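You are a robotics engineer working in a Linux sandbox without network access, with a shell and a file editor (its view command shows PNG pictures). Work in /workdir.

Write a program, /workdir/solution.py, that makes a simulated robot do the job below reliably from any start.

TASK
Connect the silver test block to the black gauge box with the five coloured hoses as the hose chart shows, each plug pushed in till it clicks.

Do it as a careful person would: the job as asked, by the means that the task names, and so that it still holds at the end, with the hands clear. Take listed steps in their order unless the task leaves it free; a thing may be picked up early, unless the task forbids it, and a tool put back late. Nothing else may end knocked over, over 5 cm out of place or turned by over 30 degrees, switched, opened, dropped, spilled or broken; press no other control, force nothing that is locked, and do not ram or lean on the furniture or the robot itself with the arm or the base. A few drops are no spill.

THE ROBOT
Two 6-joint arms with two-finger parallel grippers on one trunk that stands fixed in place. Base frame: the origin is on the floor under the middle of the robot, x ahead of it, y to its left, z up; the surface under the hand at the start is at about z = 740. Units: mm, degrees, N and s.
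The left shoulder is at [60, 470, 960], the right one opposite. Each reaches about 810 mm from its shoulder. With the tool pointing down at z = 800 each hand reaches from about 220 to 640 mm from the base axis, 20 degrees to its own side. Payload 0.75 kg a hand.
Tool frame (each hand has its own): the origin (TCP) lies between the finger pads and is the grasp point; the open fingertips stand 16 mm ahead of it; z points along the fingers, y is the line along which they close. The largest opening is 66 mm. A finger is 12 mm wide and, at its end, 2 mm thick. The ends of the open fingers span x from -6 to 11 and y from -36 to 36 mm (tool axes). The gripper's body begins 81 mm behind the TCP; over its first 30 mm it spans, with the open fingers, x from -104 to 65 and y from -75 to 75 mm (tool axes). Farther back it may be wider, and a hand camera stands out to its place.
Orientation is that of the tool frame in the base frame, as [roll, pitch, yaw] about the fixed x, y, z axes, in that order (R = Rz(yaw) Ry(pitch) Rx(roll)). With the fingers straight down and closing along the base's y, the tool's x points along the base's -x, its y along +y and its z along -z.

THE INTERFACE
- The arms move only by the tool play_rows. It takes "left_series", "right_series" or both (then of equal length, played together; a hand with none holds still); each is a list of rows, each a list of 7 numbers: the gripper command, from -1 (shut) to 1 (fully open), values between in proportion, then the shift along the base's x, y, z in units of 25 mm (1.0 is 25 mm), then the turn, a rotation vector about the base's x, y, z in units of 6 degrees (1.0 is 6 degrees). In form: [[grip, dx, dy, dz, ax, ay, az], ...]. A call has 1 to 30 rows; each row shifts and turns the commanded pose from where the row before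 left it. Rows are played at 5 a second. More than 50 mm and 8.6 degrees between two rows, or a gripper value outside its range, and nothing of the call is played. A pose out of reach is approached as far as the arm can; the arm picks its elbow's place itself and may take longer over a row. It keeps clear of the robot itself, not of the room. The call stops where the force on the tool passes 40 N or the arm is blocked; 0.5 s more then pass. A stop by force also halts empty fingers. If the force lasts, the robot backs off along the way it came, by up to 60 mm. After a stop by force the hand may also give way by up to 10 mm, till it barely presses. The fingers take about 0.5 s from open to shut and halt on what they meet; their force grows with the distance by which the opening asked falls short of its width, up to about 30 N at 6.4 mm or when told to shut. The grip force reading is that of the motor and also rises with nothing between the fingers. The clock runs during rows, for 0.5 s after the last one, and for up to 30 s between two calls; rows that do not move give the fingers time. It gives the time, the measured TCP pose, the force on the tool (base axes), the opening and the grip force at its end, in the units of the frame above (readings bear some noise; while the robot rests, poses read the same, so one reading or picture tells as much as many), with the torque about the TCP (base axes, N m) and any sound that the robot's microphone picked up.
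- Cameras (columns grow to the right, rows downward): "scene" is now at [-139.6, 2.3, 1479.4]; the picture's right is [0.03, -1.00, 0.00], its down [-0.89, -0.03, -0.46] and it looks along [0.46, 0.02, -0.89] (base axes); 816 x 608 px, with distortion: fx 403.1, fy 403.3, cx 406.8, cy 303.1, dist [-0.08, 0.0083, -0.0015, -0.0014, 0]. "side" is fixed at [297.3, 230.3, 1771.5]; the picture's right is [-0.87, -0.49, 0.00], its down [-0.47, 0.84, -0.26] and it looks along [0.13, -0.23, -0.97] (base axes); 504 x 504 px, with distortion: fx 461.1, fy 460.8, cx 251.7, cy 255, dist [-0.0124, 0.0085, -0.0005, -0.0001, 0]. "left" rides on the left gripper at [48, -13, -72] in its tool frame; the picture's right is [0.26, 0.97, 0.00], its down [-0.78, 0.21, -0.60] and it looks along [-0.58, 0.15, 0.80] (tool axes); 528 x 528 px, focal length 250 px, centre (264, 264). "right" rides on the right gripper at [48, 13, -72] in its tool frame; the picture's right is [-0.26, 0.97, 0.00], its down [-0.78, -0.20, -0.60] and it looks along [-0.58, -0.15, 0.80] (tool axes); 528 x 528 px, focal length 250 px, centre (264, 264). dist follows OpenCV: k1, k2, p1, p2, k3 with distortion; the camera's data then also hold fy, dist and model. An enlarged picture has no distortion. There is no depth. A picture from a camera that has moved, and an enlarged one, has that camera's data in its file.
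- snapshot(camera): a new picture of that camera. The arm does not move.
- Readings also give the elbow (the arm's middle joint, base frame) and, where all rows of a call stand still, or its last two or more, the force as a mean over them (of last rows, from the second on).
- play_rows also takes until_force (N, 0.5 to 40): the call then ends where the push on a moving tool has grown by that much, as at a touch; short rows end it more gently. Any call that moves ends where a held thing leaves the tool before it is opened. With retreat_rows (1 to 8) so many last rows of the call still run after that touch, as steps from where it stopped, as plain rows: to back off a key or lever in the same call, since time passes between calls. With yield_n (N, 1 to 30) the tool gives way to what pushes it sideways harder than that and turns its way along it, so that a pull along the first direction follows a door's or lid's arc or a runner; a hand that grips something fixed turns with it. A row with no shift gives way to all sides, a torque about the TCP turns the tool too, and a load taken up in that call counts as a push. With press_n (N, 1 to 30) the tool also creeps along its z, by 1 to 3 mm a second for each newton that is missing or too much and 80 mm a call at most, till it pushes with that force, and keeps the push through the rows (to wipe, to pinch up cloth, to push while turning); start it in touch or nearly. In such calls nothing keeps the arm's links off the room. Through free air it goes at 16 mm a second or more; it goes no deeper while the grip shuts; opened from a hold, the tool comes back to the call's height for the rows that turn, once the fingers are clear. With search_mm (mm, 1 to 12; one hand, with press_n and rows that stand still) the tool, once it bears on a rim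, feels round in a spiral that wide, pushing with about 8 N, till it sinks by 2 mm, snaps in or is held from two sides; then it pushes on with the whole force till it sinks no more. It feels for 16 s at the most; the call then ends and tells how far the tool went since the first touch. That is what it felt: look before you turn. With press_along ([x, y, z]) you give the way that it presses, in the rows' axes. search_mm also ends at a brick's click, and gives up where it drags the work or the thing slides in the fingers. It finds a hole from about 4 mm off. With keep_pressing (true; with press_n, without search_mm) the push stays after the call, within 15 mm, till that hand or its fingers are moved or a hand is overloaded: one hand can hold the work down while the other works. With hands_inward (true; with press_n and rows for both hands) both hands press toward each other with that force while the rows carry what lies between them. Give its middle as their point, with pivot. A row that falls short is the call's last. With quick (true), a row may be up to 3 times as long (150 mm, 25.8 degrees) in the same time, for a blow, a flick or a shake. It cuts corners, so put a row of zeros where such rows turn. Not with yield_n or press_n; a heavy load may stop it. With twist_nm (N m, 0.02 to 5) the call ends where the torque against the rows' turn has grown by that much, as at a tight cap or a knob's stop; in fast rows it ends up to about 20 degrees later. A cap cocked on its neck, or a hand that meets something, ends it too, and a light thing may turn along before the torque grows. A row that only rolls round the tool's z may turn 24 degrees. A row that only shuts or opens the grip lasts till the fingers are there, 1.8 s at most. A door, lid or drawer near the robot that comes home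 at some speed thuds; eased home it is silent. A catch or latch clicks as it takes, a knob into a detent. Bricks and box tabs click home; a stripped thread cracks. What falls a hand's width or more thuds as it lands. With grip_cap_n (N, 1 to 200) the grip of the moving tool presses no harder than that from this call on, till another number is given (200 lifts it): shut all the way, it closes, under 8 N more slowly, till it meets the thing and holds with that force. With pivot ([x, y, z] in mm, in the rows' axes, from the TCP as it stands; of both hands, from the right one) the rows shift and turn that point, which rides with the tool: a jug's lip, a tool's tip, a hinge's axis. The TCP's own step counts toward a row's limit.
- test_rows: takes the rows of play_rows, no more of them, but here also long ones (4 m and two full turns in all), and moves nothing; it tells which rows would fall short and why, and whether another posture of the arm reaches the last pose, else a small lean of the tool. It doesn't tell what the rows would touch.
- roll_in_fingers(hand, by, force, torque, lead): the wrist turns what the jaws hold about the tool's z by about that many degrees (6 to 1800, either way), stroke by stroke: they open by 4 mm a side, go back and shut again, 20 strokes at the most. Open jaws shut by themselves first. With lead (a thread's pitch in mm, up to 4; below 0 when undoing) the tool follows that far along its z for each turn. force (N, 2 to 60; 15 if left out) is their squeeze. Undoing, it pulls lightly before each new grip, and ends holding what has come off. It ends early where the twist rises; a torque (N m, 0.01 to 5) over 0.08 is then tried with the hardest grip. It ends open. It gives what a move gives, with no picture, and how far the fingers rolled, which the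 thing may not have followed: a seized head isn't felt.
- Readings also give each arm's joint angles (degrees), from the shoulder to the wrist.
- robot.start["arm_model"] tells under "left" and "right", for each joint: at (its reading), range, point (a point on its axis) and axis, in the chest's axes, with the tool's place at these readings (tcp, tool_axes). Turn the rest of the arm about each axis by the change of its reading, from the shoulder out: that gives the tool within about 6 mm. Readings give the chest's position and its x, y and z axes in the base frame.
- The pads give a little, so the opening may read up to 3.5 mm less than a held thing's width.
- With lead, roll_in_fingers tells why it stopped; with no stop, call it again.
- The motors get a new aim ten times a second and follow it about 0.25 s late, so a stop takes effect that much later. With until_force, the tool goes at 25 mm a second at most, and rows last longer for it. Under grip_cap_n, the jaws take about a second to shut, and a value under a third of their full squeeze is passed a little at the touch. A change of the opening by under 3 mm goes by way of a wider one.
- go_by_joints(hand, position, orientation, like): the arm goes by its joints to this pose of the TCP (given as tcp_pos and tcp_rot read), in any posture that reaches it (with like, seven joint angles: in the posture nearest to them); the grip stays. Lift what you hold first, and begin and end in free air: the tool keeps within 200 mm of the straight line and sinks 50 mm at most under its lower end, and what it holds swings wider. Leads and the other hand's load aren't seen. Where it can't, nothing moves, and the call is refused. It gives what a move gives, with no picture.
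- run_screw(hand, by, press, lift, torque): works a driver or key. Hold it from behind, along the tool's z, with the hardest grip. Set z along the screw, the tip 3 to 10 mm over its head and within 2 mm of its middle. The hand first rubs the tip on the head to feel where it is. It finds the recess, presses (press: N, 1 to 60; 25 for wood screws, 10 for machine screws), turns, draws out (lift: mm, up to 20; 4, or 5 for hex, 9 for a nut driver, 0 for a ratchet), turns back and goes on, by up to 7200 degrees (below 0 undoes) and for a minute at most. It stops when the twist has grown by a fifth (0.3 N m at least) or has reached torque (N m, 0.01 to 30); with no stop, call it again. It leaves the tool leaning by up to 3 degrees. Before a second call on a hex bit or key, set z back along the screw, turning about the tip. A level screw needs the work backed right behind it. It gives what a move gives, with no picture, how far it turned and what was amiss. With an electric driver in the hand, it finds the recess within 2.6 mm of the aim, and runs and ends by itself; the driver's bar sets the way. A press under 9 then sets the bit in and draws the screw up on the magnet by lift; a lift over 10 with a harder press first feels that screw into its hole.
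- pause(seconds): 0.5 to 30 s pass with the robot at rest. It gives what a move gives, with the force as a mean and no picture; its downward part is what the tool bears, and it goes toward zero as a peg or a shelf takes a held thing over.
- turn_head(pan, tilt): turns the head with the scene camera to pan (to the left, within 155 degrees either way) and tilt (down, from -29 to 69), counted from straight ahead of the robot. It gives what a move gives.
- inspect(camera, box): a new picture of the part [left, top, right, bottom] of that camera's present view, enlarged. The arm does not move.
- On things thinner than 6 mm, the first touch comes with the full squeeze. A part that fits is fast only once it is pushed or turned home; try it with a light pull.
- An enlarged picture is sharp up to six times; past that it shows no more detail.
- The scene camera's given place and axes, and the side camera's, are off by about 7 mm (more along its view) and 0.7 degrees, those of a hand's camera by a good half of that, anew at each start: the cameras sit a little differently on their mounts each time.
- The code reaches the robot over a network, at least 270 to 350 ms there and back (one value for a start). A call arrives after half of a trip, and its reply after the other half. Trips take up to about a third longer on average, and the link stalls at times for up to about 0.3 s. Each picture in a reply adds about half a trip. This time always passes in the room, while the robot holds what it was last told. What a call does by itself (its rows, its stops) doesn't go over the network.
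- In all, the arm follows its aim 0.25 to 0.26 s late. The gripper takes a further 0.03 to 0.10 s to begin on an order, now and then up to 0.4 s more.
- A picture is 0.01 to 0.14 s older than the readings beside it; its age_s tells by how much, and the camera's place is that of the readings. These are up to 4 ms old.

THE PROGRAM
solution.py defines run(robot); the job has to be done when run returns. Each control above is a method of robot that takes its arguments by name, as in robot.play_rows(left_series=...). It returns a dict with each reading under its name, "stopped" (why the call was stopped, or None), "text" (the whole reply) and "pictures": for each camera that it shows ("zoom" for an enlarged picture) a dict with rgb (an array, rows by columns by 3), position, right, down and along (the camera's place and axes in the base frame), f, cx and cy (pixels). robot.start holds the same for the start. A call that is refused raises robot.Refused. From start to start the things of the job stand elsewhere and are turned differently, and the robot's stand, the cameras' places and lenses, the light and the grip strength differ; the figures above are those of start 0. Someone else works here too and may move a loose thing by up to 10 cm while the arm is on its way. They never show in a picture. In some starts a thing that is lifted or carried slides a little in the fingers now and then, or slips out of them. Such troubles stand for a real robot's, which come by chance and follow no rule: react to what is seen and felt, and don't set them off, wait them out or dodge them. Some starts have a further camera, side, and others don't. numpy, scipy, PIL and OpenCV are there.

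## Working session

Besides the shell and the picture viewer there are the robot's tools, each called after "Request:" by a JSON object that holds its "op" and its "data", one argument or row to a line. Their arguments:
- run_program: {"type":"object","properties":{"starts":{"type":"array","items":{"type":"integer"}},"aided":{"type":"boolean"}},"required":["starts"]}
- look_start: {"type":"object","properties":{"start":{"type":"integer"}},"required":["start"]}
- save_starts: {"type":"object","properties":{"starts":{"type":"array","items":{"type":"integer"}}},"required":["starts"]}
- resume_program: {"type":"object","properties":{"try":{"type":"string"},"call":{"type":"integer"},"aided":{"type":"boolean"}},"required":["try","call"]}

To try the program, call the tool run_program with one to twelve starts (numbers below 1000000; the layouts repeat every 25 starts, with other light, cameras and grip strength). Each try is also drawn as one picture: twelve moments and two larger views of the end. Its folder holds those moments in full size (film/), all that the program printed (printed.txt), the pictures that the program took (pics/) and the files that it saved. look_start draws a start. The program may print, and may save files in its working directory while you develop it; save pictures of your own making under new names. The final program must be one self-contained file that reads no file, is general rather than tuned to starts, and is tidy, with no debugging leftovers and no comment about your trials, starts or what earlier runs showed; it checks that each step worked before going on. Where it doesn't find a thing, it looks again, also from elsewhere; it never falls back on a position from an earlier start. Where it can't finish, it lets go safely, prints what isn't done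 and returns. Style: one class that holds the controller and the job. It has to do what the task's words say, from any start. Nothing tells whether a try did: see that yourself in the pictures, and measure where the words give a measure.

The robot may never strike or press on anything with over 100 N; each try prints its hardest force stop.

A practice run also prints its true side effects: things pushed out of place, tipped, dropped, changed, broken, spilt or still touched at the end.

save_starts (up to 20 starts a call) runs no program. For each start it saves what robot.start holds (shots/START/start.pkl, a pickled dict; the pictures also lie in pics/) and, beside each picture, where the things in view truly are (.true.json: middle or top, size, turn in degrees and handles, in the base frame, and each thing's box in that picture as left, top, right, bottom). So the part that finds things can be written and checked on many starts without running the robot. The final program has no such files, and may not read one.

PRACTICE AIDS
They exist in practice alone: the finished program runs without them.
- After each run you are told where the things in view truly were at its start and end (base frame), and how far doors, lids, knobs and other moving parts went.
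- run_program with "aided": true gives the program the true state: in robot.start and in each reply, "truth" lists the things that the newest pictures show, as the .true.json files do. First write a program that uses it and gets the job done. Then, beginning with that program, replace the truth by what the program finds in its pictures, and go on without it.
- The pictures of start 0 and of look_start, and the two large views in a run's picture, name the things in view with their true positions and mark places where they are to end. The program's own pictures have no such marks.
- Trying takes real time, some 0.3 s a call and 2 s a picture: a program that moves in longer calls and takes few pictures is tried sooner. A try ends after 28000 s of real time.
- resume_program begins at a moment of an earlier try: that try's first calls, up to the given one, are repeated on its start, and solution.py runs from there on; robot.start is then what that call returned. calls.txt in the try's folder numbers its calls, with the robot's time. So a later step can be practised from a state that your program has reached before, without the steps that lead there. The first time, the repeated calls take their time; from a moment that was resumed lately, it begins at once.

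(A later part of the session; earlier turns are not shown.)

```bash
cd /workdir && cat src/c_vis.py
```

```text
# ---------------------------------------------------------------- pictures

def log_colours(rgb):
    """Red and blue against green, and the brightness, all as logarithms."""
    logs = np.log(np.maximum(cv2.GaussianBlur(rgb, (0, 0), 1.0) - np.float32([0, 2, 11]), 8))
    return np.dstack([logs[..., 0] - logs[..., 1], logs[..., 2] - logs[..., 1], logs[..., 1]])


def mat_colour(picture):
    """The colour of the green mat, which all other colours of that camera are measured from."""
    tones = log_colours(picture["rgb"].astype(np.float32))[::2, ::2].reshape(-1, 3)
    red, blue, light = tones.T
    tones = tones[(red + blue < -0.25) & (red < -0.02) & (blue < -0.1) & (light > 3.8)]
    mat = np.median(tones, 0)
    for _ in range(3):
        near = tones[np.linalg.norm(tones[:, :2] - mat[:2], axis=1) < 0.08]
        mat = np.r_[np.median(near[:, :2], 0), np.percentile(near[:, 2], 70)]
    return mat.astype(np.float32)


def make_view(picture, mat):
    rgb = picture["rgb"].astype(np.float32)
    axes = np.transpose([picture["right"], picture["down"], picture["along"]])
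    return SimpleNamespace(
        rgb=rgb, tones=log_colours(rgb) - mat, clear=np.ones(rgb.shape[:2], np.float32),
        pos=np.array(picture["position"], float), axes=Rotation.from_matrix(axes).as_matrix(),
        f=picture["f"], centre=np.array([picture["cx"], picture["cy"]]) - 0.5)


def likeness(tones, colour):
    red, blue, light = tones[..., 0], tones[..., 1], tones[..., 2]
    if colour == "red":
        return ramp(red, 0.45, 0.8) * ramp(blue, -0.35, -0.2)
    if colour == "yellow":
        return ramp(-blue, 0.35, 0.7) * ramp(red, 0.85, 0.65) * ramp(red, -0.2, 0)
    if colour == "green":
        return ramp(-0.8 * red - 0.6 * blue, 0.06, 0.26) * ramp(red, 0, -0.08)
    if colour == "blue":
        return ramp(0.83 * blue - 0.55 * red, 0.3, 0.52)
    if colour == "brass":
        return np.clip(-blue / 0.35, -1, 2.5)
    neutral = ramp(np.hypot(red - 0.15, blue - 0.15), 0.17, 0.1)
    return neutral * (ramp(light, 0.15, 0.45) if colour == "bright" else ramp(light, -0.45, 0.05))


def project(view, points):
    seen = (points - view.pos) @ view.axes
    return seen[..., :2] / np.maximum(seen[..., 2:], 1) * view.f + view.centre


def sample(image, pixels):
    pixels = pixels.astype(np.float32)
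    return cv2.remap(image, pixels[..., 0], pixels[..., 1], cv2.INTER_LINEAR)


def frame_round(view, points, square=False):
    """The box of a camera's plain view that holds these points."""
    pixels = project(view, np.array(points, float))
    size = np.array(view.rgb.shape[1::-1])
    span = np.minimum(np.full(2, max(*np.ptp(pixels, axis=0), 88)) if square else np.ptp(pixels, axis=0), size)
    low = np.clip((pixels.min(0) + pixels.max(0) - span) / 2, 0, size - span)
    return [int(v) for v in np.r_[low, low.astype(int) + span.astype(int)]]


def hide(view, corners):
    """Marks what the convex body with these corners covers."""
    hull = cv2.convexHull(np.round(project(view, corners)).astype(np.int32))
    cv2.fillConvexPoly(view.clear, hull, 0)


# ---------------------------------------------------------------- top views of the bench

def top_view(views, height, corner=MAP_CORNER, size=MAP_SIZE, axes=np.eye(3), origin=np.zeros(3)):
    """Colours on a level plane, indexed by x and y; axes and origin place the views' frame."""
    cells = lattice(np.arange(size[0]) + corner[0], np.arange(size[1]) + corner[1], [height])
    cells = ((cells - origin) @ axes).reshape(*size, 3)
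    tones = np.zeros((*size, 3), np.float32)
    for view in views:
        pixels = project(view, cells)
        seen = sample(view.clear, pixels) > 0.99
        tones[seen] = sample(view.tones, pixels)[seen]
    return tones


def read_map(image, cells):
    return ndimage.map_coordinates(image, np.moveaxis(cells, -1, 0), order=1)


def box_marks(hand):
    """Height, colour, place from the middle socket and weight of what marks out a box."""
    row = np.c_[np.zeros(5), SOCKET_PITCH[hand] * np.arange(-2, 3)]
    circle = np.array([heading(angle)[:2, 0] for angle in range(0, 360, 30)])

    def rings(middles, radius):
        return (middles[:, None] + radius * circle).reshape(-1, 2)

    marks = [(SOCKET_Z, "brass", rings(row, 7), 0.3), (SOCKET_Z, "brass", rings(row, 14), -0.3)]
    if hand == "right":
        dials = row + [57, 0]
        return marks + [(BENCH + 73, "bright", rings(dials, 18), 1),
                        (BENCH + 73, "bright", rings(dials, 28), -1)]
    return marks + [(BENCH + 66, "blue", lattice([55, 67], range(-72, 73, 6)), 1),
                    (BENCH + 66, "blue", lattice([49, 73], range(-72, 73, 6)), -0.6),
                    (BENCH + 66, "blue", lattice([57, 65], [-86, -80, 80, 86]), -0.5),
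                    (BENCH + 66, "blue", lattice([57, 65], [-72, -67, 67, 72]), 0.5),
                    (BENCH + 66, "white", lattice([25, 35, 45], range(-120, 121, 20)), 0.3)]


def find_box(views, hand):
    """The middle socket and the axes of the box that this hand serves, or None."""
    marks = box_marks(hand)
    planes = {height: top_view(views, height) for height, *_ in marks}
    layers = [(likeness(planes[height], colour), spots, weight / len(spots))
              for height, colour, spots, weight in marks]
    coarse = [cv2.GaussianBlur(image, (0, 0), 2)[::3, ::3] for image, *_ in layers]
    best = (-np.inf,)
    for yaw in range(-45, 46, 3):
        total = 0
        for image, (_, spots, weight) in zip(coarse, layers):
            kernel = np.zeros((121, 121), np.float32)
            np.add.at(kernel, tuple(np.round(spots @ heading(yaw)[:2, :2].T / 3 + 60).astype(int).T), weight)
            total = total + cv2.filter2D(image, -1, kernel, borderType=cv2.BORDER_CONSTANT)
        best = max(best, (total.max(), *3 * np.array(np.unravel_index(total.argmax(), total.shape)), yaw))
    pose = np.array(best[1:], float)
    for step in (1.5, 1.0, 0.5, 0.25):
        poses = pose + step * lattice(*[range(-2, 3)] * 3) * [1, 1, 0.6]
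        rots = np.array([heading(yaw)[:2, :2].T for yaw in poses[:, 2]])
        total = sum(weight * read_map(image, spots @ rots + poses[:, None, :2]).sum(1)
                    for image, spots, weight in layers)
        pose = poses[total.argmax()]
    note("box", hand, pose[:2] + MAP_CORNER, pose[2], best[0], total.max())  #dbg
    if total.max() < 0.6:
        return None
    return SimpleNamespace(pos=np.r_[pose[:2] + MAP_CORNER, SOCKET_Z], axes=heading(pose[2]))


def find_plugs(image, corner):
    """Thick blobs of one colour with a hose behind them, the most plug-like first."""
    blurred = cv2.GaussianBlur(image, (0, 0), 5) - cv2.GaussianBlur(image, (0, 0), 16)
    peaks = np.argwhere((blurred == ndimage.maximum_filter(blurred, 13)) & (blurred > 0.3))
    yaws = np.arange(-180, 180, 5)
    rots = np.array([heading(yaw)[:2, :2].T for yaw in yaws])
    core, flanks = lattice(range(-11, 12, 4), [-6, -2, 2, 6]), lattice(range(-11, 12, 4), [-12.5, 12.5])
    ends = lattice([-18, 18], [-6, -3, 3, 6])
    behind = lattice(range(-30, -61, -6), np.linspace(-1, 1, 15))
    behind[:, 1] *= 0.55 * (-behind[:, 0] - 22)
    thin = image - cv2.morphologyEx(image, cv2.MORPH_OPEN, cv2.getStructuringElement(cv2.MORPH_ELLIPSE, (15, 15)))
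    plugs = []
    for peak in sorted(peaks, key=lambda cell: -blurred[tuple(cell)])[:25]:
        middles = peak + lattice(*[range(-4, 5, 2)] * 2)

        def seen(spots, where=image):
            return read_map(where, (spots @ rots)[None] + middles[:, None, None])

        hose = seen(behind, thin).reshape(len(middles), len(yaws), -1, 15).max(-1).mean(-1)
        shape = seen(core).mean(-1) - 0.7 * seen(flanks).mean(-1) - 0.5 * seen(ends).mean(-1)
        score = shape + 0.4 * hose
        i, j = np.unravel_index(score.argmax(), score.shape)
        if shape[i, j] > 0.3:
            plugs.append(SimpleNamespace(pos=np.r_[middles[i] + corner, LYING_Z], yaw=float(yaws[j]),
                                         score=score[i, j], hose=hose[i, j]))
    return sorted(plugs, key=lambda plug: -plug.score)


def trace(own, others, start):
    """Cost of reaching each cell of the half-size map along a hose, and the cell before it."""
    cost = (1 / np.maximum(own, np.maximum(0.3 * others, 0.04)))[::2, ::2]
    index = np.arange(cost.size).reshape(cost.shape)
    links = [(index[:-1], index[1:], 1), (index[:, :-1], index[:, 1:], 1),
             (index[:-1, :-1], index[1:, 1:], 1.41), (index[1:, :-1], index[:-1, 1:], 1.41)]
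    source, target = (np.concatenate([link[k].ravel() for link in links]) for k in (0, 1))
    length = np.concatenate([np.full(link[0].size, link[2]) for link in links])
    graph = sparse.csr_matrix((length * (cost.flat[source] + cost.flat[target]), (source, target)),
                              shape=(cost.size, cost.size))
    total, before = dijkstra(graph, directed=False, indices=index[half_cell(start)], return_predecessors=True)
    return total.reshape(cost.shape), before


def half_cell(pos):
    return tuple(np.clip((pos[:2] - MAP_CORNER) // 2, 0, np.array(MAP_SIZE) // 2 - 1).astype(int))


def course(total, before, cell):
    """The map cells from the start of a trace to this cell."""
    chain = [np.ravel_multi_index(cell, total.shape)]
    while before[chain[-1]] >= 0:
        chain.append(before[chain[-1]])
    return 2 * np.transpose(np.unravel_index(chain[::-1], total.shape))


# ---------------------------------------------------------------- fitting outlines in hand views
# An outline gives, for an eye in the thing's own axes, points on its visible edges, their
# tangents, and the way out of the thing (zero on edges that lie within its silhouette).

def plug_outline(eye):
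    """The hexagon and the ferrule of a plug, x toward the pin."""
    along, rows = np.array([1.0, 0, 0]), []
    faces = rolls(range(0, 360, 60))
    facing = [(face[:, 1] @ eye - 7.5) / np.linalg.norm(eye) for face in faces]
    for i, face in enumerate(faces):
        normal, across = face[:, 1], face[:, 2]
        shown = [facing[i] > 0.1, facing[(i + 1) % 6] > 0.1]
        if any(shown):
            outward = (normal + faces[(i + 1) % 6][:, 1]) * (not all(shown))
            rows += [(7.5 * normal + 4.33 * across + x * along, along, outward) for x in np.linspace(-11.5, 11.5, 15)]
        ends = {1: along, -1: 0 * along} if shown[0] else {-1: normal} if -0.45 < facing[i] < 0 else {}
        for end, outward in ends.items():
            for w in np.linspace(-3.6, 3.6, 9):
                radius = np.hypot(7.5, w)
                rows.append((7.5 * normal + w * across + end * (12.77 - 0.55 * (radius - 7.5)) * along,
                             across - end * 0.55 * w / radius * along, outward))
    for x, radius, arc, count in ((-14.88, 5.95, 100, 25), (-15.88, 4.35, 70, 11), (-23.88, 4.4, 70, 13)):
        for face in rolls(np.degrees(np.arctan2(eye[2], eye[1])) + np.linspace(-arc, arc, count)):
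            rows.append((radius * face[:, 1] + x * along, face[:, 2], -face[:, 1] * (radius > 5)))
    return np.transpose(rows, (1, 0, 2))


def socket_outline(_eye):
    """The brass hexagon round a socket, x into the box."""
    faces = rolls(range(0, 360, 60))
    return np.transpose([(radius * (0.866 * face[:, 1] + w * face[:, 2]), face[:, 2], out * face[:, 1])
                         for face in faces for radius, out, count in ((10.05, 1, 12), (5.0, -1, 6))
                         for w in np.linspace(-0.4, 0.4, count)], (1, 0, 2))


def finger_outline(eye):
    """The ends of both fingers when fully open, tool axes."""
    rows = []
    near = np.sign(eye[1])
    for side, tip, skew, front, slope, back in ((near, 32.43, -0.08, -3.41, 0.08, 8.18),
                                                (-near, 33.48, -0.16, -1.19, 0.21, 8.32)):
        for start, way, outward, steps in (
                ([0, side * tip, FINGER_TIP], [1, side * skew, 0], [0, -side, 1], np.linspace(-3.5, 3.5, 8)),
                ([front, side * 33, FINGER_TIP], [-slope, 0, -1], [-1, -side, 0], np.linspace(3, 28, 14)),
                ([back, side * 35, FINGER_TIP], [0.21, side * 0.4, -1], [1, 0, 1], np.linspace(2, 22, 14))):
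            rows += [(start + step * np.array(way), way, outward) for step in steps]
    return np.transpose(np.array(rows, float), (1, 0, 2))


def finger_corners(opening, side):
    """Corners of one finger, tool axes."""
    return np.array([[x, side * y, FINGER_TIP - up] for up in (0, 70)
                     for x in (-3.5 - 0.38 * up, 8.5 + 0.21 * up)
                     for y in (opening / 2 + 0.2 + 0.05 * up, opening / 2 + 2.5 + 0.4 * up)])


def drawn(view, outline, pos, axes):
    """An outline's points, their pixels, their normals in the picture, and which are on the rim."""
    points, tangents, outward = outline(axes.T @ (view.pos - pos))
    pixels = project(view, points @ axes.T + pos)
    tangents = unit(project(view, (points + 0.1 * tangents) @ axes.T + pos) - pixels)
    normals = np.c_[-tangents[:, 1], tangents[:, 0]]
    side = np.sum((project(view, (points + 0.1 * outward) @ axes.T + pos) - pixels) * normals, 1)
    return points, pixels, normals * np.where(side < 0, -1, 1)[:, None], outward.any(1)


def find_edges(view, mask, pixels, normals, rim, span):
    """The best edge within span pixels of each point, and how sure it is."""
    offsets = np.arange(-span - 5, span + 6.0)
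    lines = pixels[:, None] + offsets[:, None] * normals[:, None]
    sideways = (normals[:, ::-1] * [1, -1])[:, None]
    profile = np.mean([sample(view.rgb, lines + k * sideways) for k in (-3, -1.5, 0, 1.5, 3)], 0)
    inside = np.mean([sample(mask, lines + k * sideways) for k in (-2, 0, 2)], 0)
    clear = ndimage.minimum_filter1d(sample(view.clear, lines), 9, axis=1)
    slope = np.linalg.norm(ndimage.gaussian_filter1d(profile, 1.0, axis=1, order=1, mode="nearest"), axis=2)
    within, beyond = ((np.roll(inside, 3 * k, 1) + np.roll(inside, 4 * k, 1)) / 2 for k in (1, -1))
    fitting = np.where(rim[:, None], np.clip(1.5 * (within - beyond), 0, 1), span < 10)
    peak = (slope >= np.roll(slope, 1, 1)) & (slope >= np.roll(slope, -1, 1)) & (abs(offsets) <= span)
    sure = slope / (slope + 1.5) * fitting * peak * clear
    i = np.arange(len(pixels))
    j = np.clip((sure * (1 - 0.5 * (offsets / (span + 6)) ** 2)).argmax(1), 1, len(offsets) - 2)
    a, b, c = slope[i, j - 1], slope[i, j], slope[i, j + 1]
    shift = offsets[j] + np.clip(0.5 * (a - c) / np.minimum(a - 2 * b + c, -1e-6), -0.5, 0.5)
    return pixels + shift[:, None] * normals, sure[i, j]


def best_overlap(view, outline, mask, pos, axes, reach):
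    """The place within reach of pos where the outline's rim best encloses the mask."""
    points, _, normals, rim = drawn(view, outline, pos, axes)
    ray = unit(pos - view.pos)
    steps = np.arange(-reach, reach + 0.1, 1.0)
    places = pos + lattice(steps, steps, [-6, 0, 6]) @ (turn_onto(view.axes[:, 2], ray) @ view.axes).T
    pixels = project(view, places[:, None] + points[rim] @ axes.T)
    margin = normals[rim] * 1.1 * view.f / ((pos - view.pos) @ view.axes[:, 2])
    inner, outer = pixels - margin, pixels + margin
    step = np.clip(sample(mask, inner) - sample(mask, outer), -1, 1)
    return places[(step * sample(view.clear, inner) * sample(view.clear, outer)).sum(1).argmax()]


def fit(view, outline, mask, pos, axes, spread, reach=0):
    """Fits an outline to the picture; spread is how far off (mm, degrees) pos and axes may be."""
    prior = 1 / np.r_[spread[:3], np.radians(spread[3:])] ** 2
    first_pos, first_axes = pos, axes
    if reach:
        pos = best_overlap(view, outline, mask, pos, axes, reach)
    scale = view.f / ((pos - view.pos) @ view.axes[:, 2])
    for span in np.maximum(np.round(scale * np.array([1.6, 1.0, 0.6, 0.35, 0.25])), 3):
        points, pixels, normals, rim = drawn(view, outline, pos, axes)
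        edges, sure = find_edges(view, mask, pixels, normals, rim, span)

        def misses(change):
            moved = points @ (axes @ turn(change[3:])).T + pos + first_axes @ change[:3]
            return np.sum((project(view, moved) - edges) * normals, 1)

        for _ in range(5):
            miss = misses(np.zeros(6))
            jacobian = np.transpose([(misses(1e-4 * e) - miss) / 1e-4 for e in np.eye(6)])
            weight = 0.3 * sure / (max(0.5, span / 6) ** 2 + miss ** 2)
            strayed = np.r_[first_axes.T @ (pos - first_pos), turn_between(np.eye(3), first_axes.T @ axes)]
            normal = jacobian.T @ (jacobian * weight[:, None]) + np.diag(prior)
            change = -np.linalg.solve(normal, jacobian.T @ (weight * miss) + prior * strayed)
            pos, axes = pos + first_axes @ change[:3], axes @ turn(change[3:])
    support = sure / (1 + (misses(np.zeros(6)) / 0.8) ** 2)
    shown = sample(view.clear, pixels[None]).mean()
    return SimpleNamespace(pos=pos, axes=axes, shown=shown, quality=support.mean() / max(shown, 0.3),
                           points=points, support=support, sd=np.sqrt(np.diag(np.linalg.inv(normal))),  #dbg
                           )


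def fit_plug(view, colour, pos, axes, spread, reach):
    """The best fit of a plug's hexagon, begun with a corner or a flat up and at several tilts."""
    keep(view, colour, pos, axes, spread, reach)  #dbg
    mask = likeness(view.tones, colour)
    return max((fit(view, plug_outline, mask, pos, axes @ turn([0, tilt, 0]) @ heading(0, roll), spread, reach)
                for roll in (0, 30) for tilt in np.radians([0, -1, 1]) * spread[4] * 0.8),
               key=lambda found: found.quality)
```

```bash
cd /workdir && sed -n 1,300p src/d_job.py
```

```text
# ---------------------------------------------------------------- the job

class HoseJob:
    """Moves the arms, looks, and connects one hose after the other."""

    def __init__(self, robot):
        self.robot = robot
        start = robot.start
        chest = np.array(start["chest position"])
        self.arms = {hand: make_arm(start["arm_model"][hand], chest) for hand in HANDS}
        self.pose, self.joints, self.clicks = {}, {}, 0
        self.read(start)
        self.aim = dict(self.joints)            # where the motors are pulling each joint
        self.opening = dict.fromkeys(HANDS, FULL_OPENING)
        self.mat, self.camera = {}, {}
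        for hand in HANDS:
            pos, axes = self.pose[hand]
            camera = self.camera[hand] = make_view(start["pictures"][hand], 0)
            camera.pos, camera.axes = axes.T @ (camera.pos - pos), axes.T @ camera.axes
            camera.listed_pos = camera.pos
        self.skew = {hand: np.eye(3) for hand in HANDS}         # true tool axes within the read ones
        self.offset = {hand: np.zeros(3) for hand in HANDS}     # a hand's places less the survey's
        self.boxes, self.held, self.latched = {}, {}, set()
        self.setbacks = dict.fromkeys(COLOURS, 0)

    # ------------------------------------------------------------ moving

    def read(self, reply):
        self.reply = reply
        self.listen(reply)
        for hand, arm in self.arms.items():
            self.pose[hand] = (np.array(reply[f"{hand}_tcp_pos"]),
                               Rotation.from_euler("xyz", reply[f"{hand}_tcp_rot"], degrees=True).as_matrix())
            self.joints[hand] = inverse(arm, *self.pose[hand], np.radians(reply[f"{hand}_joint angles"])[arm.used])

    def listen(self, reply):
        self.clicks += any(word in str(reply.get("heard")) for word in ("snap", "click"))

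    def row(self, hand, before, after):
        return [float(v) for v in (2 * self.opening[hand] / FULL_OPENING - 1, *(after[0] - before[0]) / 25,
                                   *np.degrees(turn_between(before[1], after[1])) / 6)]

    def play(self, paths, rest=1):
        """Leads each hand's aim through its poses; False if the arms were stopped on the way."""
        paths = {hand: path + path[-1:] * rest for hand, path in paths.items()}
        rows = {hand: [self.row(hand, *pair) for pair in zip(path, path[1:])] for hand, path in paths.items()}
        for first in range(0, max(map(len, rows.values())), 30):
            self.read(self.robot.play_rows(**{f"{hand}_series": rows[hand][first:first + 30] for hand in rows}))
            if self.reply["stopped"]:
                note("STOPPED", self.reply["stopped"])  #dbg
                self.aim.update({hand: self.joints[hand] for hand in paths})
                return False
        return True

    def aimed(self, hand, aim=None):
        return forward(self.arms[hand], self.aim[hand] if aim is None else aim)[:2]

    def settle_aim(self, hand, aim, ways):
        """After a free move, a joint that has turned trails its aim by its friction band."""
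        joints = self.joints[hand]
        self.aim[hand] = joints + np.where(ways != 0, PLAY * ways, np.clip(aim - joints, -PLAY, PLAY))

    def line(self, hand, joints, goal, count):
        """Joint angles along a straight move that starts and ends gently."""
        arm = self.arms[hand]
        pos, axes, _ = forward(arm, joints)
        short = turn_between(axes, goal[1])
        for swing in (short, short - 2 * np.pi * unit(short)):
            path = [joints]
            for part in np.linspace(0, 1, count + 1)[1:]:
                part = (part + part * part * (3 - 2 * part)) / 2
                path.append(inverse(arm, pos + part * (goal[0] - pos), turn(part * swing) @ axes, path[-1]))
            if arm.range[5, 0] < path[-1][5] < arm.range[5, 1] or np.linalg.norm(short) < 2:
                break
        return path[1:]

    def move(self, *stages, step=30.0):
        """Moves the hands through free air; each stage gives a pose for every hand that moves."""
        tracks = {hand: [self.joints[hand]] for hand in stages[0]}
        for stage in stages:
            count = 1
            for hand, (pos, axes) in stage.items():
                now = self.aimed(hand, tracks[hand][-1])
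                swing = np.degrees(np.linalg.norm(turn_between(now[1], axes)))
                count = max(count, np.linalg.norm(pos - now[0]) / step, swing / (5.5 if swing < 110 else 3.0))
            for hand, goal in stage.items():
                tracks[hand] += self.line(hand, tracks[hand][-1], goal, int(np.ceil(count)))
        aims, ways = {}, {}
        for hand, track in tracks.items():
            lead = np.clip(self.aim[hand] - track[0], -PLAY, PLAY)
            aims[hand], ways[hand] = [self.aim[hand]], np.zeros(6)
            for i, (before, after) in enumerate(zip(track, track[1:])):
                turning = abs(after - before) * len(track) > np.radians(0.15)
                ways[hand] = np.where(turning, np.sign(after - before), ways[hand])
                wanted = np.where(ways[hand] != 0, PLAY * ways[hand], lead)
                if i == 0:
                    lead = wanted
                    aims[hand].append(before + lead)
                lead = lead + np.clip(wanted - lead, -0.5 * PLAY, 0.5 * PLAY) if i < len(track) - 2 else wanted
                aims[hand].append(after + lead)
        paths = {hand: [self.aimed(hand, aim) for aim in aims[hand]] for hand in aims}
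        if not self.play(self.thinned(paths)):
            return False
        for hand in aims:
            self.settle_aim(hand, aims[hand][-1], ways[hand])
            note("  move", hand, stages[-1][hand][0], "err", self.pose[hand][0] - stages[-1][hand][0], np.degrees(turn_between(stages[-1][hand][1], self.pose[hand][1])))  #dbg
        return True

    @staticmethod
    def thinned(paths):
        """The same paths, with more poses where a step is too long for one row."""
        result = {hand: path[:1] for hand, path in paths.items()}
        for i in range(1, len(next(iter(paths.values())))):
            steps = {hand: (path[i][0] - path[i - 1][0], turn_between(path[i - 1][1], path[i][1]))
                     for hand, path in paths.items()}
            count = int(max(max(np.linalg.norm(shift) / 48, np.degrees(np.linalg.norm(swing)) / 8.3)
                            for shift, swing in steps.values())) + 1
            for hand, (shift, swing) in steps.items():
                pos, axes = paths[hand][i - 1]
                result[hand] += [(pos + shift * k / count, turn(swing * k / count) @ axes) for k in range(1, count + 1)]
        return result

    def joint_step(self, hand, shift):
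        """The joints' part in a short shift; rather than turn the shoulder back, the tool tilts."""
        jacobian = forward(self.arms[hand], self.joints[hand])[2] * np.c_[[1, 1, 1, 40, 40, 40]]
        change = np.linalg.lstsq(jacobian, np.r_[shift, 0, 0, 0], rcond=1e-3)[0]
        if change[1] * (self.aim[hand] - self.joints[hand])[1] < 0:
            change = np.linalg.lstsq(jacobian * [1, 0, 1, 1, 1, 1], np.r_[shift, 0, 0, 0], rcond=1e-3)[0]
        return change

    def step_aim(self, hand, change):
        """The aims that turn the joints by change against their friction, and the ways they turn."""
        joints = self.joints[hand]
        ways = np.sign(change) * (abs(change) > np.radians(0.03))
        return np.where(ways != 0, joints + change + PLAY * ways, self.aim[hand]), ways

    def glide(self, hand, goal):
        """A short, exact shift through free air."""
        shift = goal - self.pose[hand][0]
        aim, ways = self.step_aim(hand, self.joint_step(hand, shift))
        if self.pull_joints(hand, aim, int(np.linalg.norm(shift) / 3) + 1):
            self.settle_aim(hand, aim, ways)
        note("  glide", hand, shift @ self.boxes[hand].axes, "err", (self.pose[hand][0] - goal) @ self.boxes[hand].axes, ways.astype(int))  #dbg

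    def pull_joints(self, hand, aim, rows=1):
        """Sets the motors' aims outright, as is needed to push with a known force."""
        start, self.aim[hand] = self.aim[hand], aim
        return self.play(self.thinned({hand: [self.aimed(hand, start + (aim - start) * k / rows)
                                              for k in range(rows + 1)]}))

    def grip(self, hands, opening):
        self.opening.update(dict.fromkeys(hands, opening))
        self.play({hand: [self.pose[hand]] for hand in hands})

    def in_reach(self, hand, goal):
        reply = self.robot.test_rows(**{f"{hand}_series": [self.row(hand, self.pose[hand], goal)]})
        return "every row is in reach" in reply["text"]

    def park(self, hands=HANDS):
        """Takes the hands up and out of the scene camera's view."""
        self.move({hand: (np.r_[self.pose[hand][0][:2], max(self.pose[hand][0][2], BENCH + 150)], self.pose[hand][1])
                   for hand in hands},
                  {hand: (np.array([300, 470 * SIDE[hand], 980]), tool_axes(45 * SIDE[hand])) for hand in hands},
                  step=38)

    # ------------------------------------------------------------ looking

    def picture(self, camera, box=None):
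        reply = self.robot.inspect(camera=camera, box=box) if box else self.robot.snapshot(camera=camera)
        self.listen(reply)
        return reply["pictures"]["zoom" if box else camera]

    def look(self, hand, points=None):
        """A view of the hand's camera in tool axes, enlarged to these points."""
        camera = self.camera[hand]
        view = make_view(self.picture(hand, None if points is None else frame_round(camera, points, True)),
                         self.mat[hand])
        axes = view.axes @ camera.axes.T
        self.pose[hand] = (view.pos - axes @ camera.listed_pos, axes)
        self.joints[hand] = inverse(self.arms[hand], *self.pose[hand], self.joints[hand])
        view.pos, view.axes = camera.pos, camera.axes
        return view

    def hide_fingers(self, view, hand):
        for side in (1, -1):
            hide(view, finger_corners(self.reply[f"{hand}_finger_gap"], side))
        return view

    def calibrate(self):
        """Finds from the open fingers where each hand camera truly sits."""
        for spot in ([350, 190, 900], [320, 120, 870], [380, 60, 930]):
            hands = [hand for hand in HANDS if hand not in self.mat]
            if not hands:
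                return
            self.move({hand: (np.multiply(spot, [1, SIDE[hand], 1]) + [0, 60 * SIDE[hand], 0],
                              tool_axes(-45 * SIDE[hand], 25)) for hand in hands}, step=38)
            for hand in hands:
                picture, camera = self.picture(hand), self.camera[hand]
                mat = mat_colour(picture)
                view = make_view(picture, mat)
                view.pos, view.axes = camera.listed_pos, camera.axes
                light = np.log(cv2.GaussianBlur(view.rgb.mean(2), (0, 0), 1) + 5)
                on_fingers = project(view, finger_outline(view.pos)[0] * [1, 1.2, 1] - [0, 0, 12])
                dark = np.median(sample(light, on_fingers[None]))
                found = fit(view, finger_outline, ramp(light, dark + 0.55, dark + 0.25), np.zeros(3), np.eye(3),
                            [6, 6, 6, 0.3, 0.3, 0.3], reach=9)
                note("mount", hand, found.pos, found.quality, mat); shot(view, found)  #dbg
                if found.quality > 0.4:
                    camera.pos, self.mat[hand] = camera.listed_pos - found.pos, mat
                camera.mat = mat
        self.mat = {**{hand: self.camera[hand].mat for hand in HANDS}, **self.mat}

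    def survey(self):
        """Finds the boxes with the scene camera, and returns the top view of the bench."""
        if "scene" not in self.camera:
            self.read(self.robot.turn_head(pan=0, tilt=52))
            self.camera["scene"] = make_view(self.picture("scene"), 0)
        pictures = [self.picture("scene", frame_round(self.camera["scene"], lattice([190, 700], ys, [BENCH, BENCH + 70])))
                    for ys in ([480, -20], [20, -500])]
        self.mat.setdefault("scene", mat_colour(pictures[1]))
        views = [make_view(picture, self.mat["scene"]) for picture in pictures]
        for hand in HANDS:
            self.boxes[hand] = find_box(views, hand) or self.boxes.get(hand)
        return top_view(views, LYING_Z)

    def socket(self, hand, colour):
        box = self.boxes[hand]
        port = CHART[colour][HANDS.index(hand)]
        return box.pos + box.axes[:, 1] * SOCKET_PITCH[hand] * (2 - port) + self.offset[hand]

    def open_ends(self, colour):
        return [hand for hand in HANDS if (colour, hand) not in self.latched]

    def find_hoses(self, tones):
        """For each hose still to connect: its loose plugs by hand, and how much lies on top of it."""
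        cells = lattice(*map(range, MAP_SIZE)) + MAP_CORNER
        free = cells[:, 0] < 720
        for hand, box in self.boxes.items():
            depth, width = ((cells - box.pos[:2]) @ box.axes[:2, :2]).T
            free &= (depth < -3) | (abs(width) > BOX_SIZE[hand][1] / 2 + 5)
        maps = {colour: likeness(tones, colour) * free.reshape(MAP_SIZE) for colour in COLOURS}
        hoses = {}
        for colour in COLOURS:
            ends = self.open_ends(colour)
            if not ends:
                continue
            plugs = [plug for plug in find_plugs(maps[colour], MAP_CORNER) if plug.score > 1.02
                     and all(np.linalg.norm((plug.pos - self.socket(hand, colour))[:2]) > 50
                             for hand in HANDS if hand not in ends)]
            plugs = sorted(plugs[:len(ends)], key=lambda plug: -plug.pos[1])
            if len(plugs) < len(ends) and plugs:
                ends = ["left" if plugs[0].pos[1] > 0 else "right"]
            covered = 0
            if len(plugs) == 2:
                others = np.max([maps[other] for other in COLOURS if other != colour], 0)
                loose = np.max([maps[other] * (len(self.open_ends(other)) == 2) for other in COLOURS
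                                if other != colour], 0)
                route = tuple(course(*trace(maps[colour], others, plugs[0].pos), half_cell(plugs[1].pos))[15:-15].T)
                covered = 2 * np.sum((loose[route] > 0.5) & (maps[colour][route] < 0.4))
            hoses[colour] = SimpleNamespace(plugs=dict(zip(ends, plugs)), covered=covered)
            note("hose", colour, covered, [(h, p.pos[:2], p.yaw, round(p.score, 2)) for h, p in hoses[colour].plugs.items()])  #dbg
        return hoses

    # ------------------------------------------------------------ picking up

    def posture(self, hand, colour):
        """Pitch and roll of the tool at a socket: as upright as the arm's reach allows."""
        box, shoulder = self.boxes[hand], self.arms[hand].points[1]

        def cost(lean):
            wrist = self.socket(hand, colour) - 15 * box.axes[:, 0] - (WRIST + 10) * tool_axes(yaw_of(box.axes[:, 0]), *lean)[:, 2]
            return (((lean[0] - PITCH) / 6) ** 2 + (lean[1] / 18) ** 2
                    + (max(0, np.linalg.norm(wrist - shoulder) - 525) / 10) ** 2)

        return min(lattice(np.arange(PITCH, 33, 2), range(-42, 43, 2)), key=cost)

    def touches_box(self, hand, pos, axes, opening):
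        corners = np.vstack([np.linspace(*finger_corners(opening, side).reshape(2, 4, 3), 6).reshape(-1, 3)
                             for side in (1, -1)]) @ axes.T + pos - self.offset[hand]
        for name, box in self.boxes.items():
            depth, width, height = ((corners - box.pos) @ box.axes).T
            if np.any((depth > -5) & (depth < BOX_SIZE[name][0] + 5) & (abs(width) < BOX_SIZE[name][1] / 2 + 5)
                      & (height < 35)):
                return True
        return False

    def grasp_pose(self, hand, pos, yaw, pitch, depth):
        """The most upright pose with the fingertips depth below a plug's axis that is clear and in reach."""
        for lean in (0, 8, 14, 20, 26, 32, -10, -20, -30):
            axes = tool_axes(yaw, pitch, lean * np.sign(np.sin(np.radians(yaw))))
            goal = pos - GRASP_BACK * heading(yaw)[:, 0] - axes @ [PAD_X, 0, FINGER_TIP - depth], axes
            if not self.touches_box(hand, *goal, GRASP_OPENING) and self.in_reach(hand, goal):
                return goal
        return None

    def spot_plug(self, hand, colour, guess):
        """Place and yaw of the plug that lies near guess, from a hand above it."""
        for reach in (55, 140):
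            pos, axes = self.pose[hand]
            view = self.look(hand, (guess + lattice([-reach, reach], [-reach, reach], [0]) - pos) @ axes)
```

```bash
cd /workdir && sed -n 300,600p src/d_job.py; cat src/dev.py; cat build.sh
```

```text
            view = self.look(hand, (guess + lattice([-reach, reach], [-reach, reach], [0]) - pos) @ axes)
            self.hide_fingers(view, hand)
            pos, axes = self.pose[hand]
            corner = np.round(guess[:2]) - 200
            image = likeness(top_view([view], LYING_Z, corner, (400, 400), axes, pos), colour)
            plugs = [plug for plug in find_plugs(image, corner)
                     if plug.score > 0.85 and np.linalg.norm(plug.pos - guess) < reach]
            note("spot", hand, [(p.pos[:2] - guess[:2], p.yaw, round(p.score, 2), round(p.hose, 2)) for p in plugs])  #dbg
            if plugs:
                plug = max(plugs, key=lambda plug: plug.score - np.linalg.norm(plug.pos - guess) / 300)
                return self.measure_plug(hand, colour, plug.pos, plug.yaw, view) or (plug.pos, plug.yaw)
        return None

    def measure_plug(self, hand, colour, guess, yaw, view=None):
        if view is None:
            pos, axes = self.pose[hand]
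            view = self.hide_fingers(self.look(hand, (guess + lattice([-24, 24], [-24, 24], [0]) - pos) @ axes), hand)
        pos, axes = self.pose[hand]
        found = fit_plug(view, colour, axes.T @ (guess - pos), axes.T @ heading(yaw), [6, 6, 6, 8, 5, 8], 7)
        note("lying", hand, pos + axes @ found.pos, pos + axes @ found.pos - guess, "yaw", yaw_of(axes @ found.axes[:, 0]), "q", found.quality); shot(view, found)  #dbg
        if found.quality < 0.25:
            return None
        return pos + axes @ found.pos, yaw_of(axes @ found.axes[:, 0])

    def check_hold(self, hand, colour, view=None):
        """Measures where the plug sits in the fingers; forgets it if it is gone."""
        last = self.held.pop(hand)
        if not 12 < self.reply[f"{hand}_finger_gap"] < 18:
            note("EMPTY", hand, self.reply[f"{hand}_finger_gap"])  #dbg
            return False
        view = view or self.look(hand, last.pos + lattice([-22, 22], [-12, 12], [-8, 8]))
        self.held[hand] = fit_plug(view, colour, last.pos, tool_axes(0, self.pitch_in_hand(last)).T,
                                        [5, 2.5, 5, 10, 8, 2], 6)
        note("held", hand, self.held[hand].pos, "pitch", self.pitch_in_hand(self.held[hand]), "yaw", np.degrees(self.held[hand].axes[1, 0]), "q", self.held[hand].quality, "gap", self.reply[f"{hand}_finger_gap"]); shot(view, self.held[hand])  #dbg
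        return True

    @staticmethod
    def pitch_in_hand(plug):
        return np.degrees(np.arcsin(plug.axes[2, 0]))

    def pick(self, colour, plugs):
        """Takes up the plugs, one with each hand."""
        pitch = {hand: self.posture(hand, colour)[0] for hand in plugs}
        places = {hand: (plug.pos + self.offset[hand], plug.yaw) for hand, plug in plugs.items()}
        self.opening.update(dict.fromkeys(plugs, GRASP_OPENING))
        above = {}
        for hand, (pos, yaw) in places.items():
            axes = tool_axes(yaw, pitch[hand])
            above[hand] = np.array([max(pos[0], 260), pos[1], LYING_Z + 60]) + 15 * axes[:, 0] * [1, 1, 0], axes
        self.move({hand: (pos + 70 * UP, axes) for hand, (pos, axes) in above.items()}, above)
        places = {hand: self.spot_plug(hand, colour, pos) for hand, (pos, _) in places.items()}
        for hand, place in places.items():
            if place and not any(self.offset[hand]):
                self.offset[hand] = place[0] - plugs[hand].pos
        for height in (20, 0):
            goals = {hand: place and self.grasp_pose(hand, *place, pitch[hand], GRASP_DEPTH)
                     for hand, place in places.items()}
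            goals = {hand: (goal[0] - height * goal[1][:, 2], goal[1]) for hand, goal in goals.items() if goal}
            if not goals:
                return
            self.move(goals, step=12 if height else 6)
            if height:
                places = {hand: self.measure_plug(hand, colour, *places[hand]) or places[hand] for hand in goals}
        note("down", [(h, self.reply[h + "_ft_force"]) for h in goals])  #dbg
        self.grip(goals, 0)
        self.move({hand: (self.pose[hand][0] + 55 * UP - 20 * heading(places[hand][1])[:, 0], self.pose[hand][1])
                   for hand in goals}, step=15)
        for hand in goals:
            self.held[hand] = SimpleNamespace(pos=np.array([PAD_X, 0, FINGER_TIP - GRASP_DEPTH]),
                                              axes=tool_axes(0, pitch[hand]).T)
            self.check_hold(hand, colour)

    # ------------------------------------------------------------ plugging in

    def facing(self, hand, socket, true_axes, gap, aside=0.0):
        """The pose, as read, that holds the pin gap before the socket and aside of the line of sight."""
        plug, inward = self.held[hand], self.boxes[hand].axes[:, 0]
        true_axes = turn_onto(true_axes @ plug.axes[:, 0], inward) @ true_axes
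        tip = plug.pos + PIN_TIP * plug.axes[:, 0] + [0, aside, 0]
        return socket - gap * inward - true_axes @ tip, true_axes @ self.skew[hand].T

    def sight_line(self, hand):
        """How far aside of the pin a socket has to be for the camera to see it between the fingers."""
        eye = self.camera[hand].pos[1]
        return np.sign(eye) * np.clip(22 - 2.1 * abs(eye), -10, 0)

    def carry(self, colour):
        goals = {}
        for hand in self.held:
            axes = tool_axes(yaw_of(self.boxes[hand].axes[:, 0]), *self.posture(hand, colour))
            pos, axes = self.facing(hand, self.socket(hand, colour), axes, 60, self.sight_line(hand))
            goals[hand] = np.r_[pos[:2], CARRY_Z], axes
        self.move(goals, step=22)

    def find_socket(self, hand, colour, guess, spread, reach):
        """Measures plug and socket in one picture, and from the socket the tool's true axes."""
        pos, axes = self.pose[hand]
        box, plug = self.boxes[hand], self.held[hand]
        near = (guess - pos) @ axes @ self.skew[hand]
        view = self.look(hand, np.vstack([plug.pos + lattice([-16, 18], [-9, 9], [-9, 9]),
                                          near + (11 + reach / 2) * lattice([0], [-1, 1], [-1, 1])]))
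        if not self.check_hold(hand, colour, view):
            return None
        plug = self.held[hand]
        self.hide_fingers(view, hand)
        for length, radius in ((13.0, 8.7), (PIN_TIP, 3.2)):
            hide(view, np.array([heading(0, roll) @ [x, 0, radius] for x in (0, length)
                                 for roll in range(0, 360, 30)]) @ plug.axes.T + plug.pos)
        pos, axes = self.pose[hand]
        true_axes = axes @ self.skew[hand]
        found = fit(view, socket_outline, likeness(view.tones, "brass"), (guess - pos) @ true_axes,
                    true_axes.T @ box.axes, [spread] * 3 + [min(spread / 2, 4)] * 3, reach)
        note("socket", hand, "q", found.quality, "shown", found.shown, "sd", found.sd[:3], np.degrees(found.sd[3:]), "rel", plug.axes.T @ (found.pos - plug.pos)); shot(view, found)  #dbg
        if found.quality < 0.3 or found.shown < 0.25:
            return None
        true_axes = box.axes @ found.axes.T
        self.skew[hand] = axes.T @ true_axes
        note("   at", pos + true_axes @ found.pos, pos + true_axes @ found.pos - guess, "skew", np.degrees(turn_between(np.eye(3), self.skew[hand])))  #dbg
        return pos + true_axes @ found.pos

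    def true_axes(self, hand):
        return self.pose[hand][1] @ self.skew[hand]

    def mouth(self, hand, socket):
        """Where the tool is when the pin is at the mouth of the socket."""
        plug = self.held[hand]
        return socket - self.true_axes(hand) @ (plug.pos + PIN_TIP * plug.axes[:, 0])

    def line_up(self, hand, colour):
        """Brings the pin just before its socket, and returns where that is."""
        guess, inward = self.socket(hand, colour), self.boxes[hand].axes[:, 0]
        socket = None
        for aside in (0, 10, -10):
            self.move(*({hand: self.facing(hand, guess, self.true_axes(hand), gap, self.sight_line(hand) + aside)}
                        for gap in (52, 38)), step=10)
            socket = self.find_socket(hand, colour, guess, 10, 16)
            if socket is not None or hand not in self.held:
                break
        if socket is None:
            return None
        self.offset[hand] = self.offset[hand] + socket - guess
        self.move({hand: self.facing(hand, socket, self.true_axes(hand), 22, 0.6 * self.sight_line(hand))}, step=4)
        socket = self.find_socket(hand, colour, socket, 3, 4)
        if socket is None:
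            return None
        self.move({hand: self.facing(hand, socket, self.true_axes(hand), 14)}, step=4)
        self.glide(hand, self.mouth(hand, socket) - 10 * inward)
        closer = self.find_socket(hand, colour, socket, 1.2, 0)
        if hand not in self.held:
            return None
        socket = socket if closer is None else closer
        for gap in (7, 4.5, 2.5, 1):
            self.glide(hand, self.mouth(hand, socket) - gap * inward)
        note("lined", self.boxes[hand].axes.T @ self.true_axes(hand) @ self.held[hand].axes[:, 0] * 57.3, "q", np.degrees(self.joints[hand]))  #dbg
        return socket

    def load(self, hand, force):
        """How far each motor's aim has to lead its joint to push the plug home with this force."""
        jacobian = forward(self.arms[hand], self.joints[hand])[2]
        return jacobian[:3].T @ self.boxes[hand].axes[:, 0] * force / 1000 / STIFFNESS

    def astray(self, hand, socket):
        """Depth of the pin, and how far it is to the left of and above the socket's axis."""
        return (self.pose[hand][0] - self.mouth(hand, socket)) @ self.boxes[hand].axes

    def slide_in(self, hand, socket):
        """Slides the pin in as far as the catch with a few newtons; False if it meets the rim."""
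        inward, clicks = self.boxes[hand].axes[:, 0], self.clicks
        force, short = 0.0, 0.0
        for _ in range(14):
            depth = self.astray(hand, socket)[0]
            change = self.joint_step(hand, (2 - 0.9 * short) * inward)
            force += 0.8 * short
            aim = self.aim[hand] + change if short else self.step_aim(hand, change)[0]
            if not self.pull_joints(hand, aim + self.load(hand, 0.8 * short)):
                break
            short = np.clip(2 + depth - self.astray(hand, socket)[0], 0.01, 2)
            note("  slide F %.1f" % force, self.astray(hand, socket), "lead", np.degrees(self.aim[hand] - self.joints[hand]), self.reply[hand + "_ft_force"], self.reply.get("heard") or "")  #dbg
            if self.clicks > clicks or force > 6 or self.astray(hand, socket)[0] > SEAT + 2 - 1.75 * short:
                break
        return self.astray(hand, socket)[0] > SEAT - 3

    def press_home(self, hand, socket):
        """Raises the push step by step till the catch clicks."""
        clicks, start = self.clicks, self.astray(hand, socket)[0]
        for _ in range(8):
            change = self.joint_step(hand, 0.4 * self.boxes[hand].axes[:, 0])
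            moving = self.pull_joints(hand, self.aim[hand] + change + self.load(hand, 2))
            note("  press", self.astray(hand, socket), "lead", np.degrees(self.aim[hand] - self.joints[hand]), self.reply[hand + "_ft_force"], self.reply.get("heard") or "")  #dbg
            if self.clicks > clicks or not moving or self.astray(hand, socket)[0] > start + 6:
                break
        self.pull_joints(hand, self.joints[hand])

    def plug_in(self, hand, colour):
        """Latches the held plug in its socket and lets go of it; False if that did not work."""
        for _ in range(3):
            socket = self.line_up(hand, colour)
            if socket is None:
                return False
            clicks = self.clicks
            seated = self.slide_in(hand, socket)
            for again in range(2 * seated):
                if self.clicks > clicks:
                    break
                if again:
                    self.grip([hand], 24)
                    self.grip([hand], 0)
                self.press_home(hand, socket)
            self.pull_joints(hand, self.joints[hand])
            note("RESULT", colour, hand, "lean", self.posture(hand, colour), "seated", seated, "click", self.clicks > clicks, self.astray(hand, socket))  #dbg
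            self.find_socket(hand, colour, socket, 1.5, 0)  #dbg
            if self.clicks > clicks:
                self.latched.add((colour, hand))
                self.let_go(hand)
                return True
            self.move({hand: (self.mouth(hand, socket) - 25 * self.boxes[hand].axes[:, 0], self.pose[hand][1])}, step=6)
        return False

    def let_go(self, hand):
        self.pull_joints(hand, self.joints[hand])
        self.grip([hand], GRASP_OPENING)
        self.held.pop(hand, None)
        pos, axes = self.pose[hand]
        self.move({hand: (pos - 50 * axes[:, 2] - 8 * self.boxes[hand].axes[:, 0], axes)}, step=15)

    def lay_down(self, hand):
        """Puts the held plug back on the open bench."""
        spot = np.array([self.boxes[hand].pos[0] - 130, 150 * SIDE[hand], LYING_Z + 12])
        axes = tool_axes(40 * SIDE[hand], self.pitch_in_hand(self.held[hand]))
        self.move({hand: (spot + 70 * UP, axes)}, {hand: (spot, axes)}, step=18)
        self.let_go(hand)

    # ------------------------------------------------------------ the whole job

    def next_hose(self, hoses):
        """The hose that is easiest to take: on top of the others, complete, and near the boxes."""
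        def difficulty(colour):
            hose = hoses[colour]
            missing = len(self.open_ends(colour)) - len(hose.plugs)
            nearness = np.mean([plug.pos[0] for plug in hose.plugs.values()])
            return 400 * self.setbacks[colour] + 600 * missing + 300 * (hose.covered > 3) - nearness

        return min((colour for colour in hoses if hoses[colour].plugs), key=difficulty, default=None)

    def connect(self, colour, plugs):
        note("==== connect", colour)  #dbg
        self.pick(colour, plugs)
        if self.held:
            self.carry(colour)
        for hand in list(self.held):
            if not self.plug_in(hand, colour) and hand in self.held:
                self.lay_down(hand)

    def run(self):
        self.calibrate()
        for _ in range(ROUNDS):
            self.park()
            if len(self.latched) == 2 * len(COLOURS):
                break
            tones = self.survey()
            if not all(self.boxes.values()):
                break
            hoses = self.find_hoses(tones)
            colour = self.next_hose(hoses)
            if colour is None:
                break
            self.connect(colour, hoses[colour].plugs)
            self.setbacks[colour] += bool(self.open_ends(colour))
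        else:
            self.park()
        missing = [f"{colour} hose at the {BOX_NAME[hand]}" for colour in COLOURS for hand in self.open_ends(colour)]
        print("Not connected: " + ", ".join(missing) if missing else "All five hoses are connected.")


def run(robot):
    HoseJob(robot).run()


# ======== dev only
import pickle, traceback, os
np.set_printoptions(precision=2, suppress=True, linewidth=220)
cv2.setNumThreads(1)
_dbg = open('dbg.txt', 'w'); _job = []; _log = []; _shots = [0]
def note(*a):
    t = _job[0].reply['t'] if _job and hasattr(_job[0], 'reply') else 0
    print('%5.1f' % t, *[('%.2f' % x if isinstance(x, (float, np.floating)) else x) for x in a], file=_dbg, flush=True)
def shot(view, found):
    im = np.clip(255 * (view.rgb / 255) ** 0.7, 0, 255).astype('uint8')
    edge = cv2.morphologyEx(view.clear, cv2.MORPH_GRADIENT, np.ones((2, 2))) > 0
    im[edge] = (0, 160, 255)
    for u, w in zip(project(view, found.points @ found.axes.T + found.pos), found.support):
        cv2.circle(im, tuple(np.round(u * 8).astype(int).tolist()), 10, (255, 0, 255) if w > 0.25 else (255, 255, 0), -1, cv2.LINE_AA, 3)
    _shots[0] += 1
    cv2.imwrite('o%03d.jpg' % _shots[0], im[:, :, ::-1], [1, 85]); print('      -> o%03d' % _shots[0], file=_dbg)
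_kept = []; _zooms = [0]
def keep(view, *args):
    _kept.append((_zooms[0] - 1, _job[0].reply['t'], {h: _job[0].reply[h + '_finger_gap'] for h in HANDS}, dict(_job[0].mat), view.pos, view.axes, view.f, view.centre, bool(view.clear.min() < 1), args))
class _Robot:
    def __init__(s, r): s._r = r; s.start = r.start; s.Refused = r.Refused; s.n = 0
    def __getattr__(s, name):
        def call(**kw):
            r = getattr(s._r, name)(**kw); s.n += 1; _zooms[0] += name == 'inspect'
            rec = {k: v for k, v in r.items() if k not in ('pictures', 'text')}
            rec['pics'] = {k: {a: b for a, b in p.items() if a != 'rgb'} for k, p in (r.get('pictures') or {}).items()}
            _log.append((name, kw, rec))
            if r.get('heard'): note('HEARD', r['heard'], 'call', s.n)
            if name == 'test_rows' and 'every row is in reach' not in r['text']: note('test_rows:', r['text'][:200].replace('\n', ' '))
            return r
        return call
def run(robot):
    job = HoseJob.__new__(HoseJob); _job.append(job)
    try:
        job.__init__(_Robot(robot)); job.run()
    except Exception:
        print(traceback.format_exc()[-900:]); note(traceback.format_exc())
    finally:
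        pickle.dump(_kept, open('kept.pkl', 'wb'))
        pickle.dump((robot.start['arm_model'], _log), open('log.pkl', 'wb'))
#!/bin/bash
# usage: build.sh [final | "python overrides"]
cd /workdir
if [ "$1" = final ]; then cat src/a_head.py src/b_geo.py src/c_vis.py src/d_job.py | grep -v '#dbg' > solution.py
else cat src/a_head.py src/b_geo.py src/c_vis.py src/d_job.py src/dev.py > solution.py; echo -e "$1" >> solution.py; fi
python3 -m py_compile solution.py && wc -l solution.py
```

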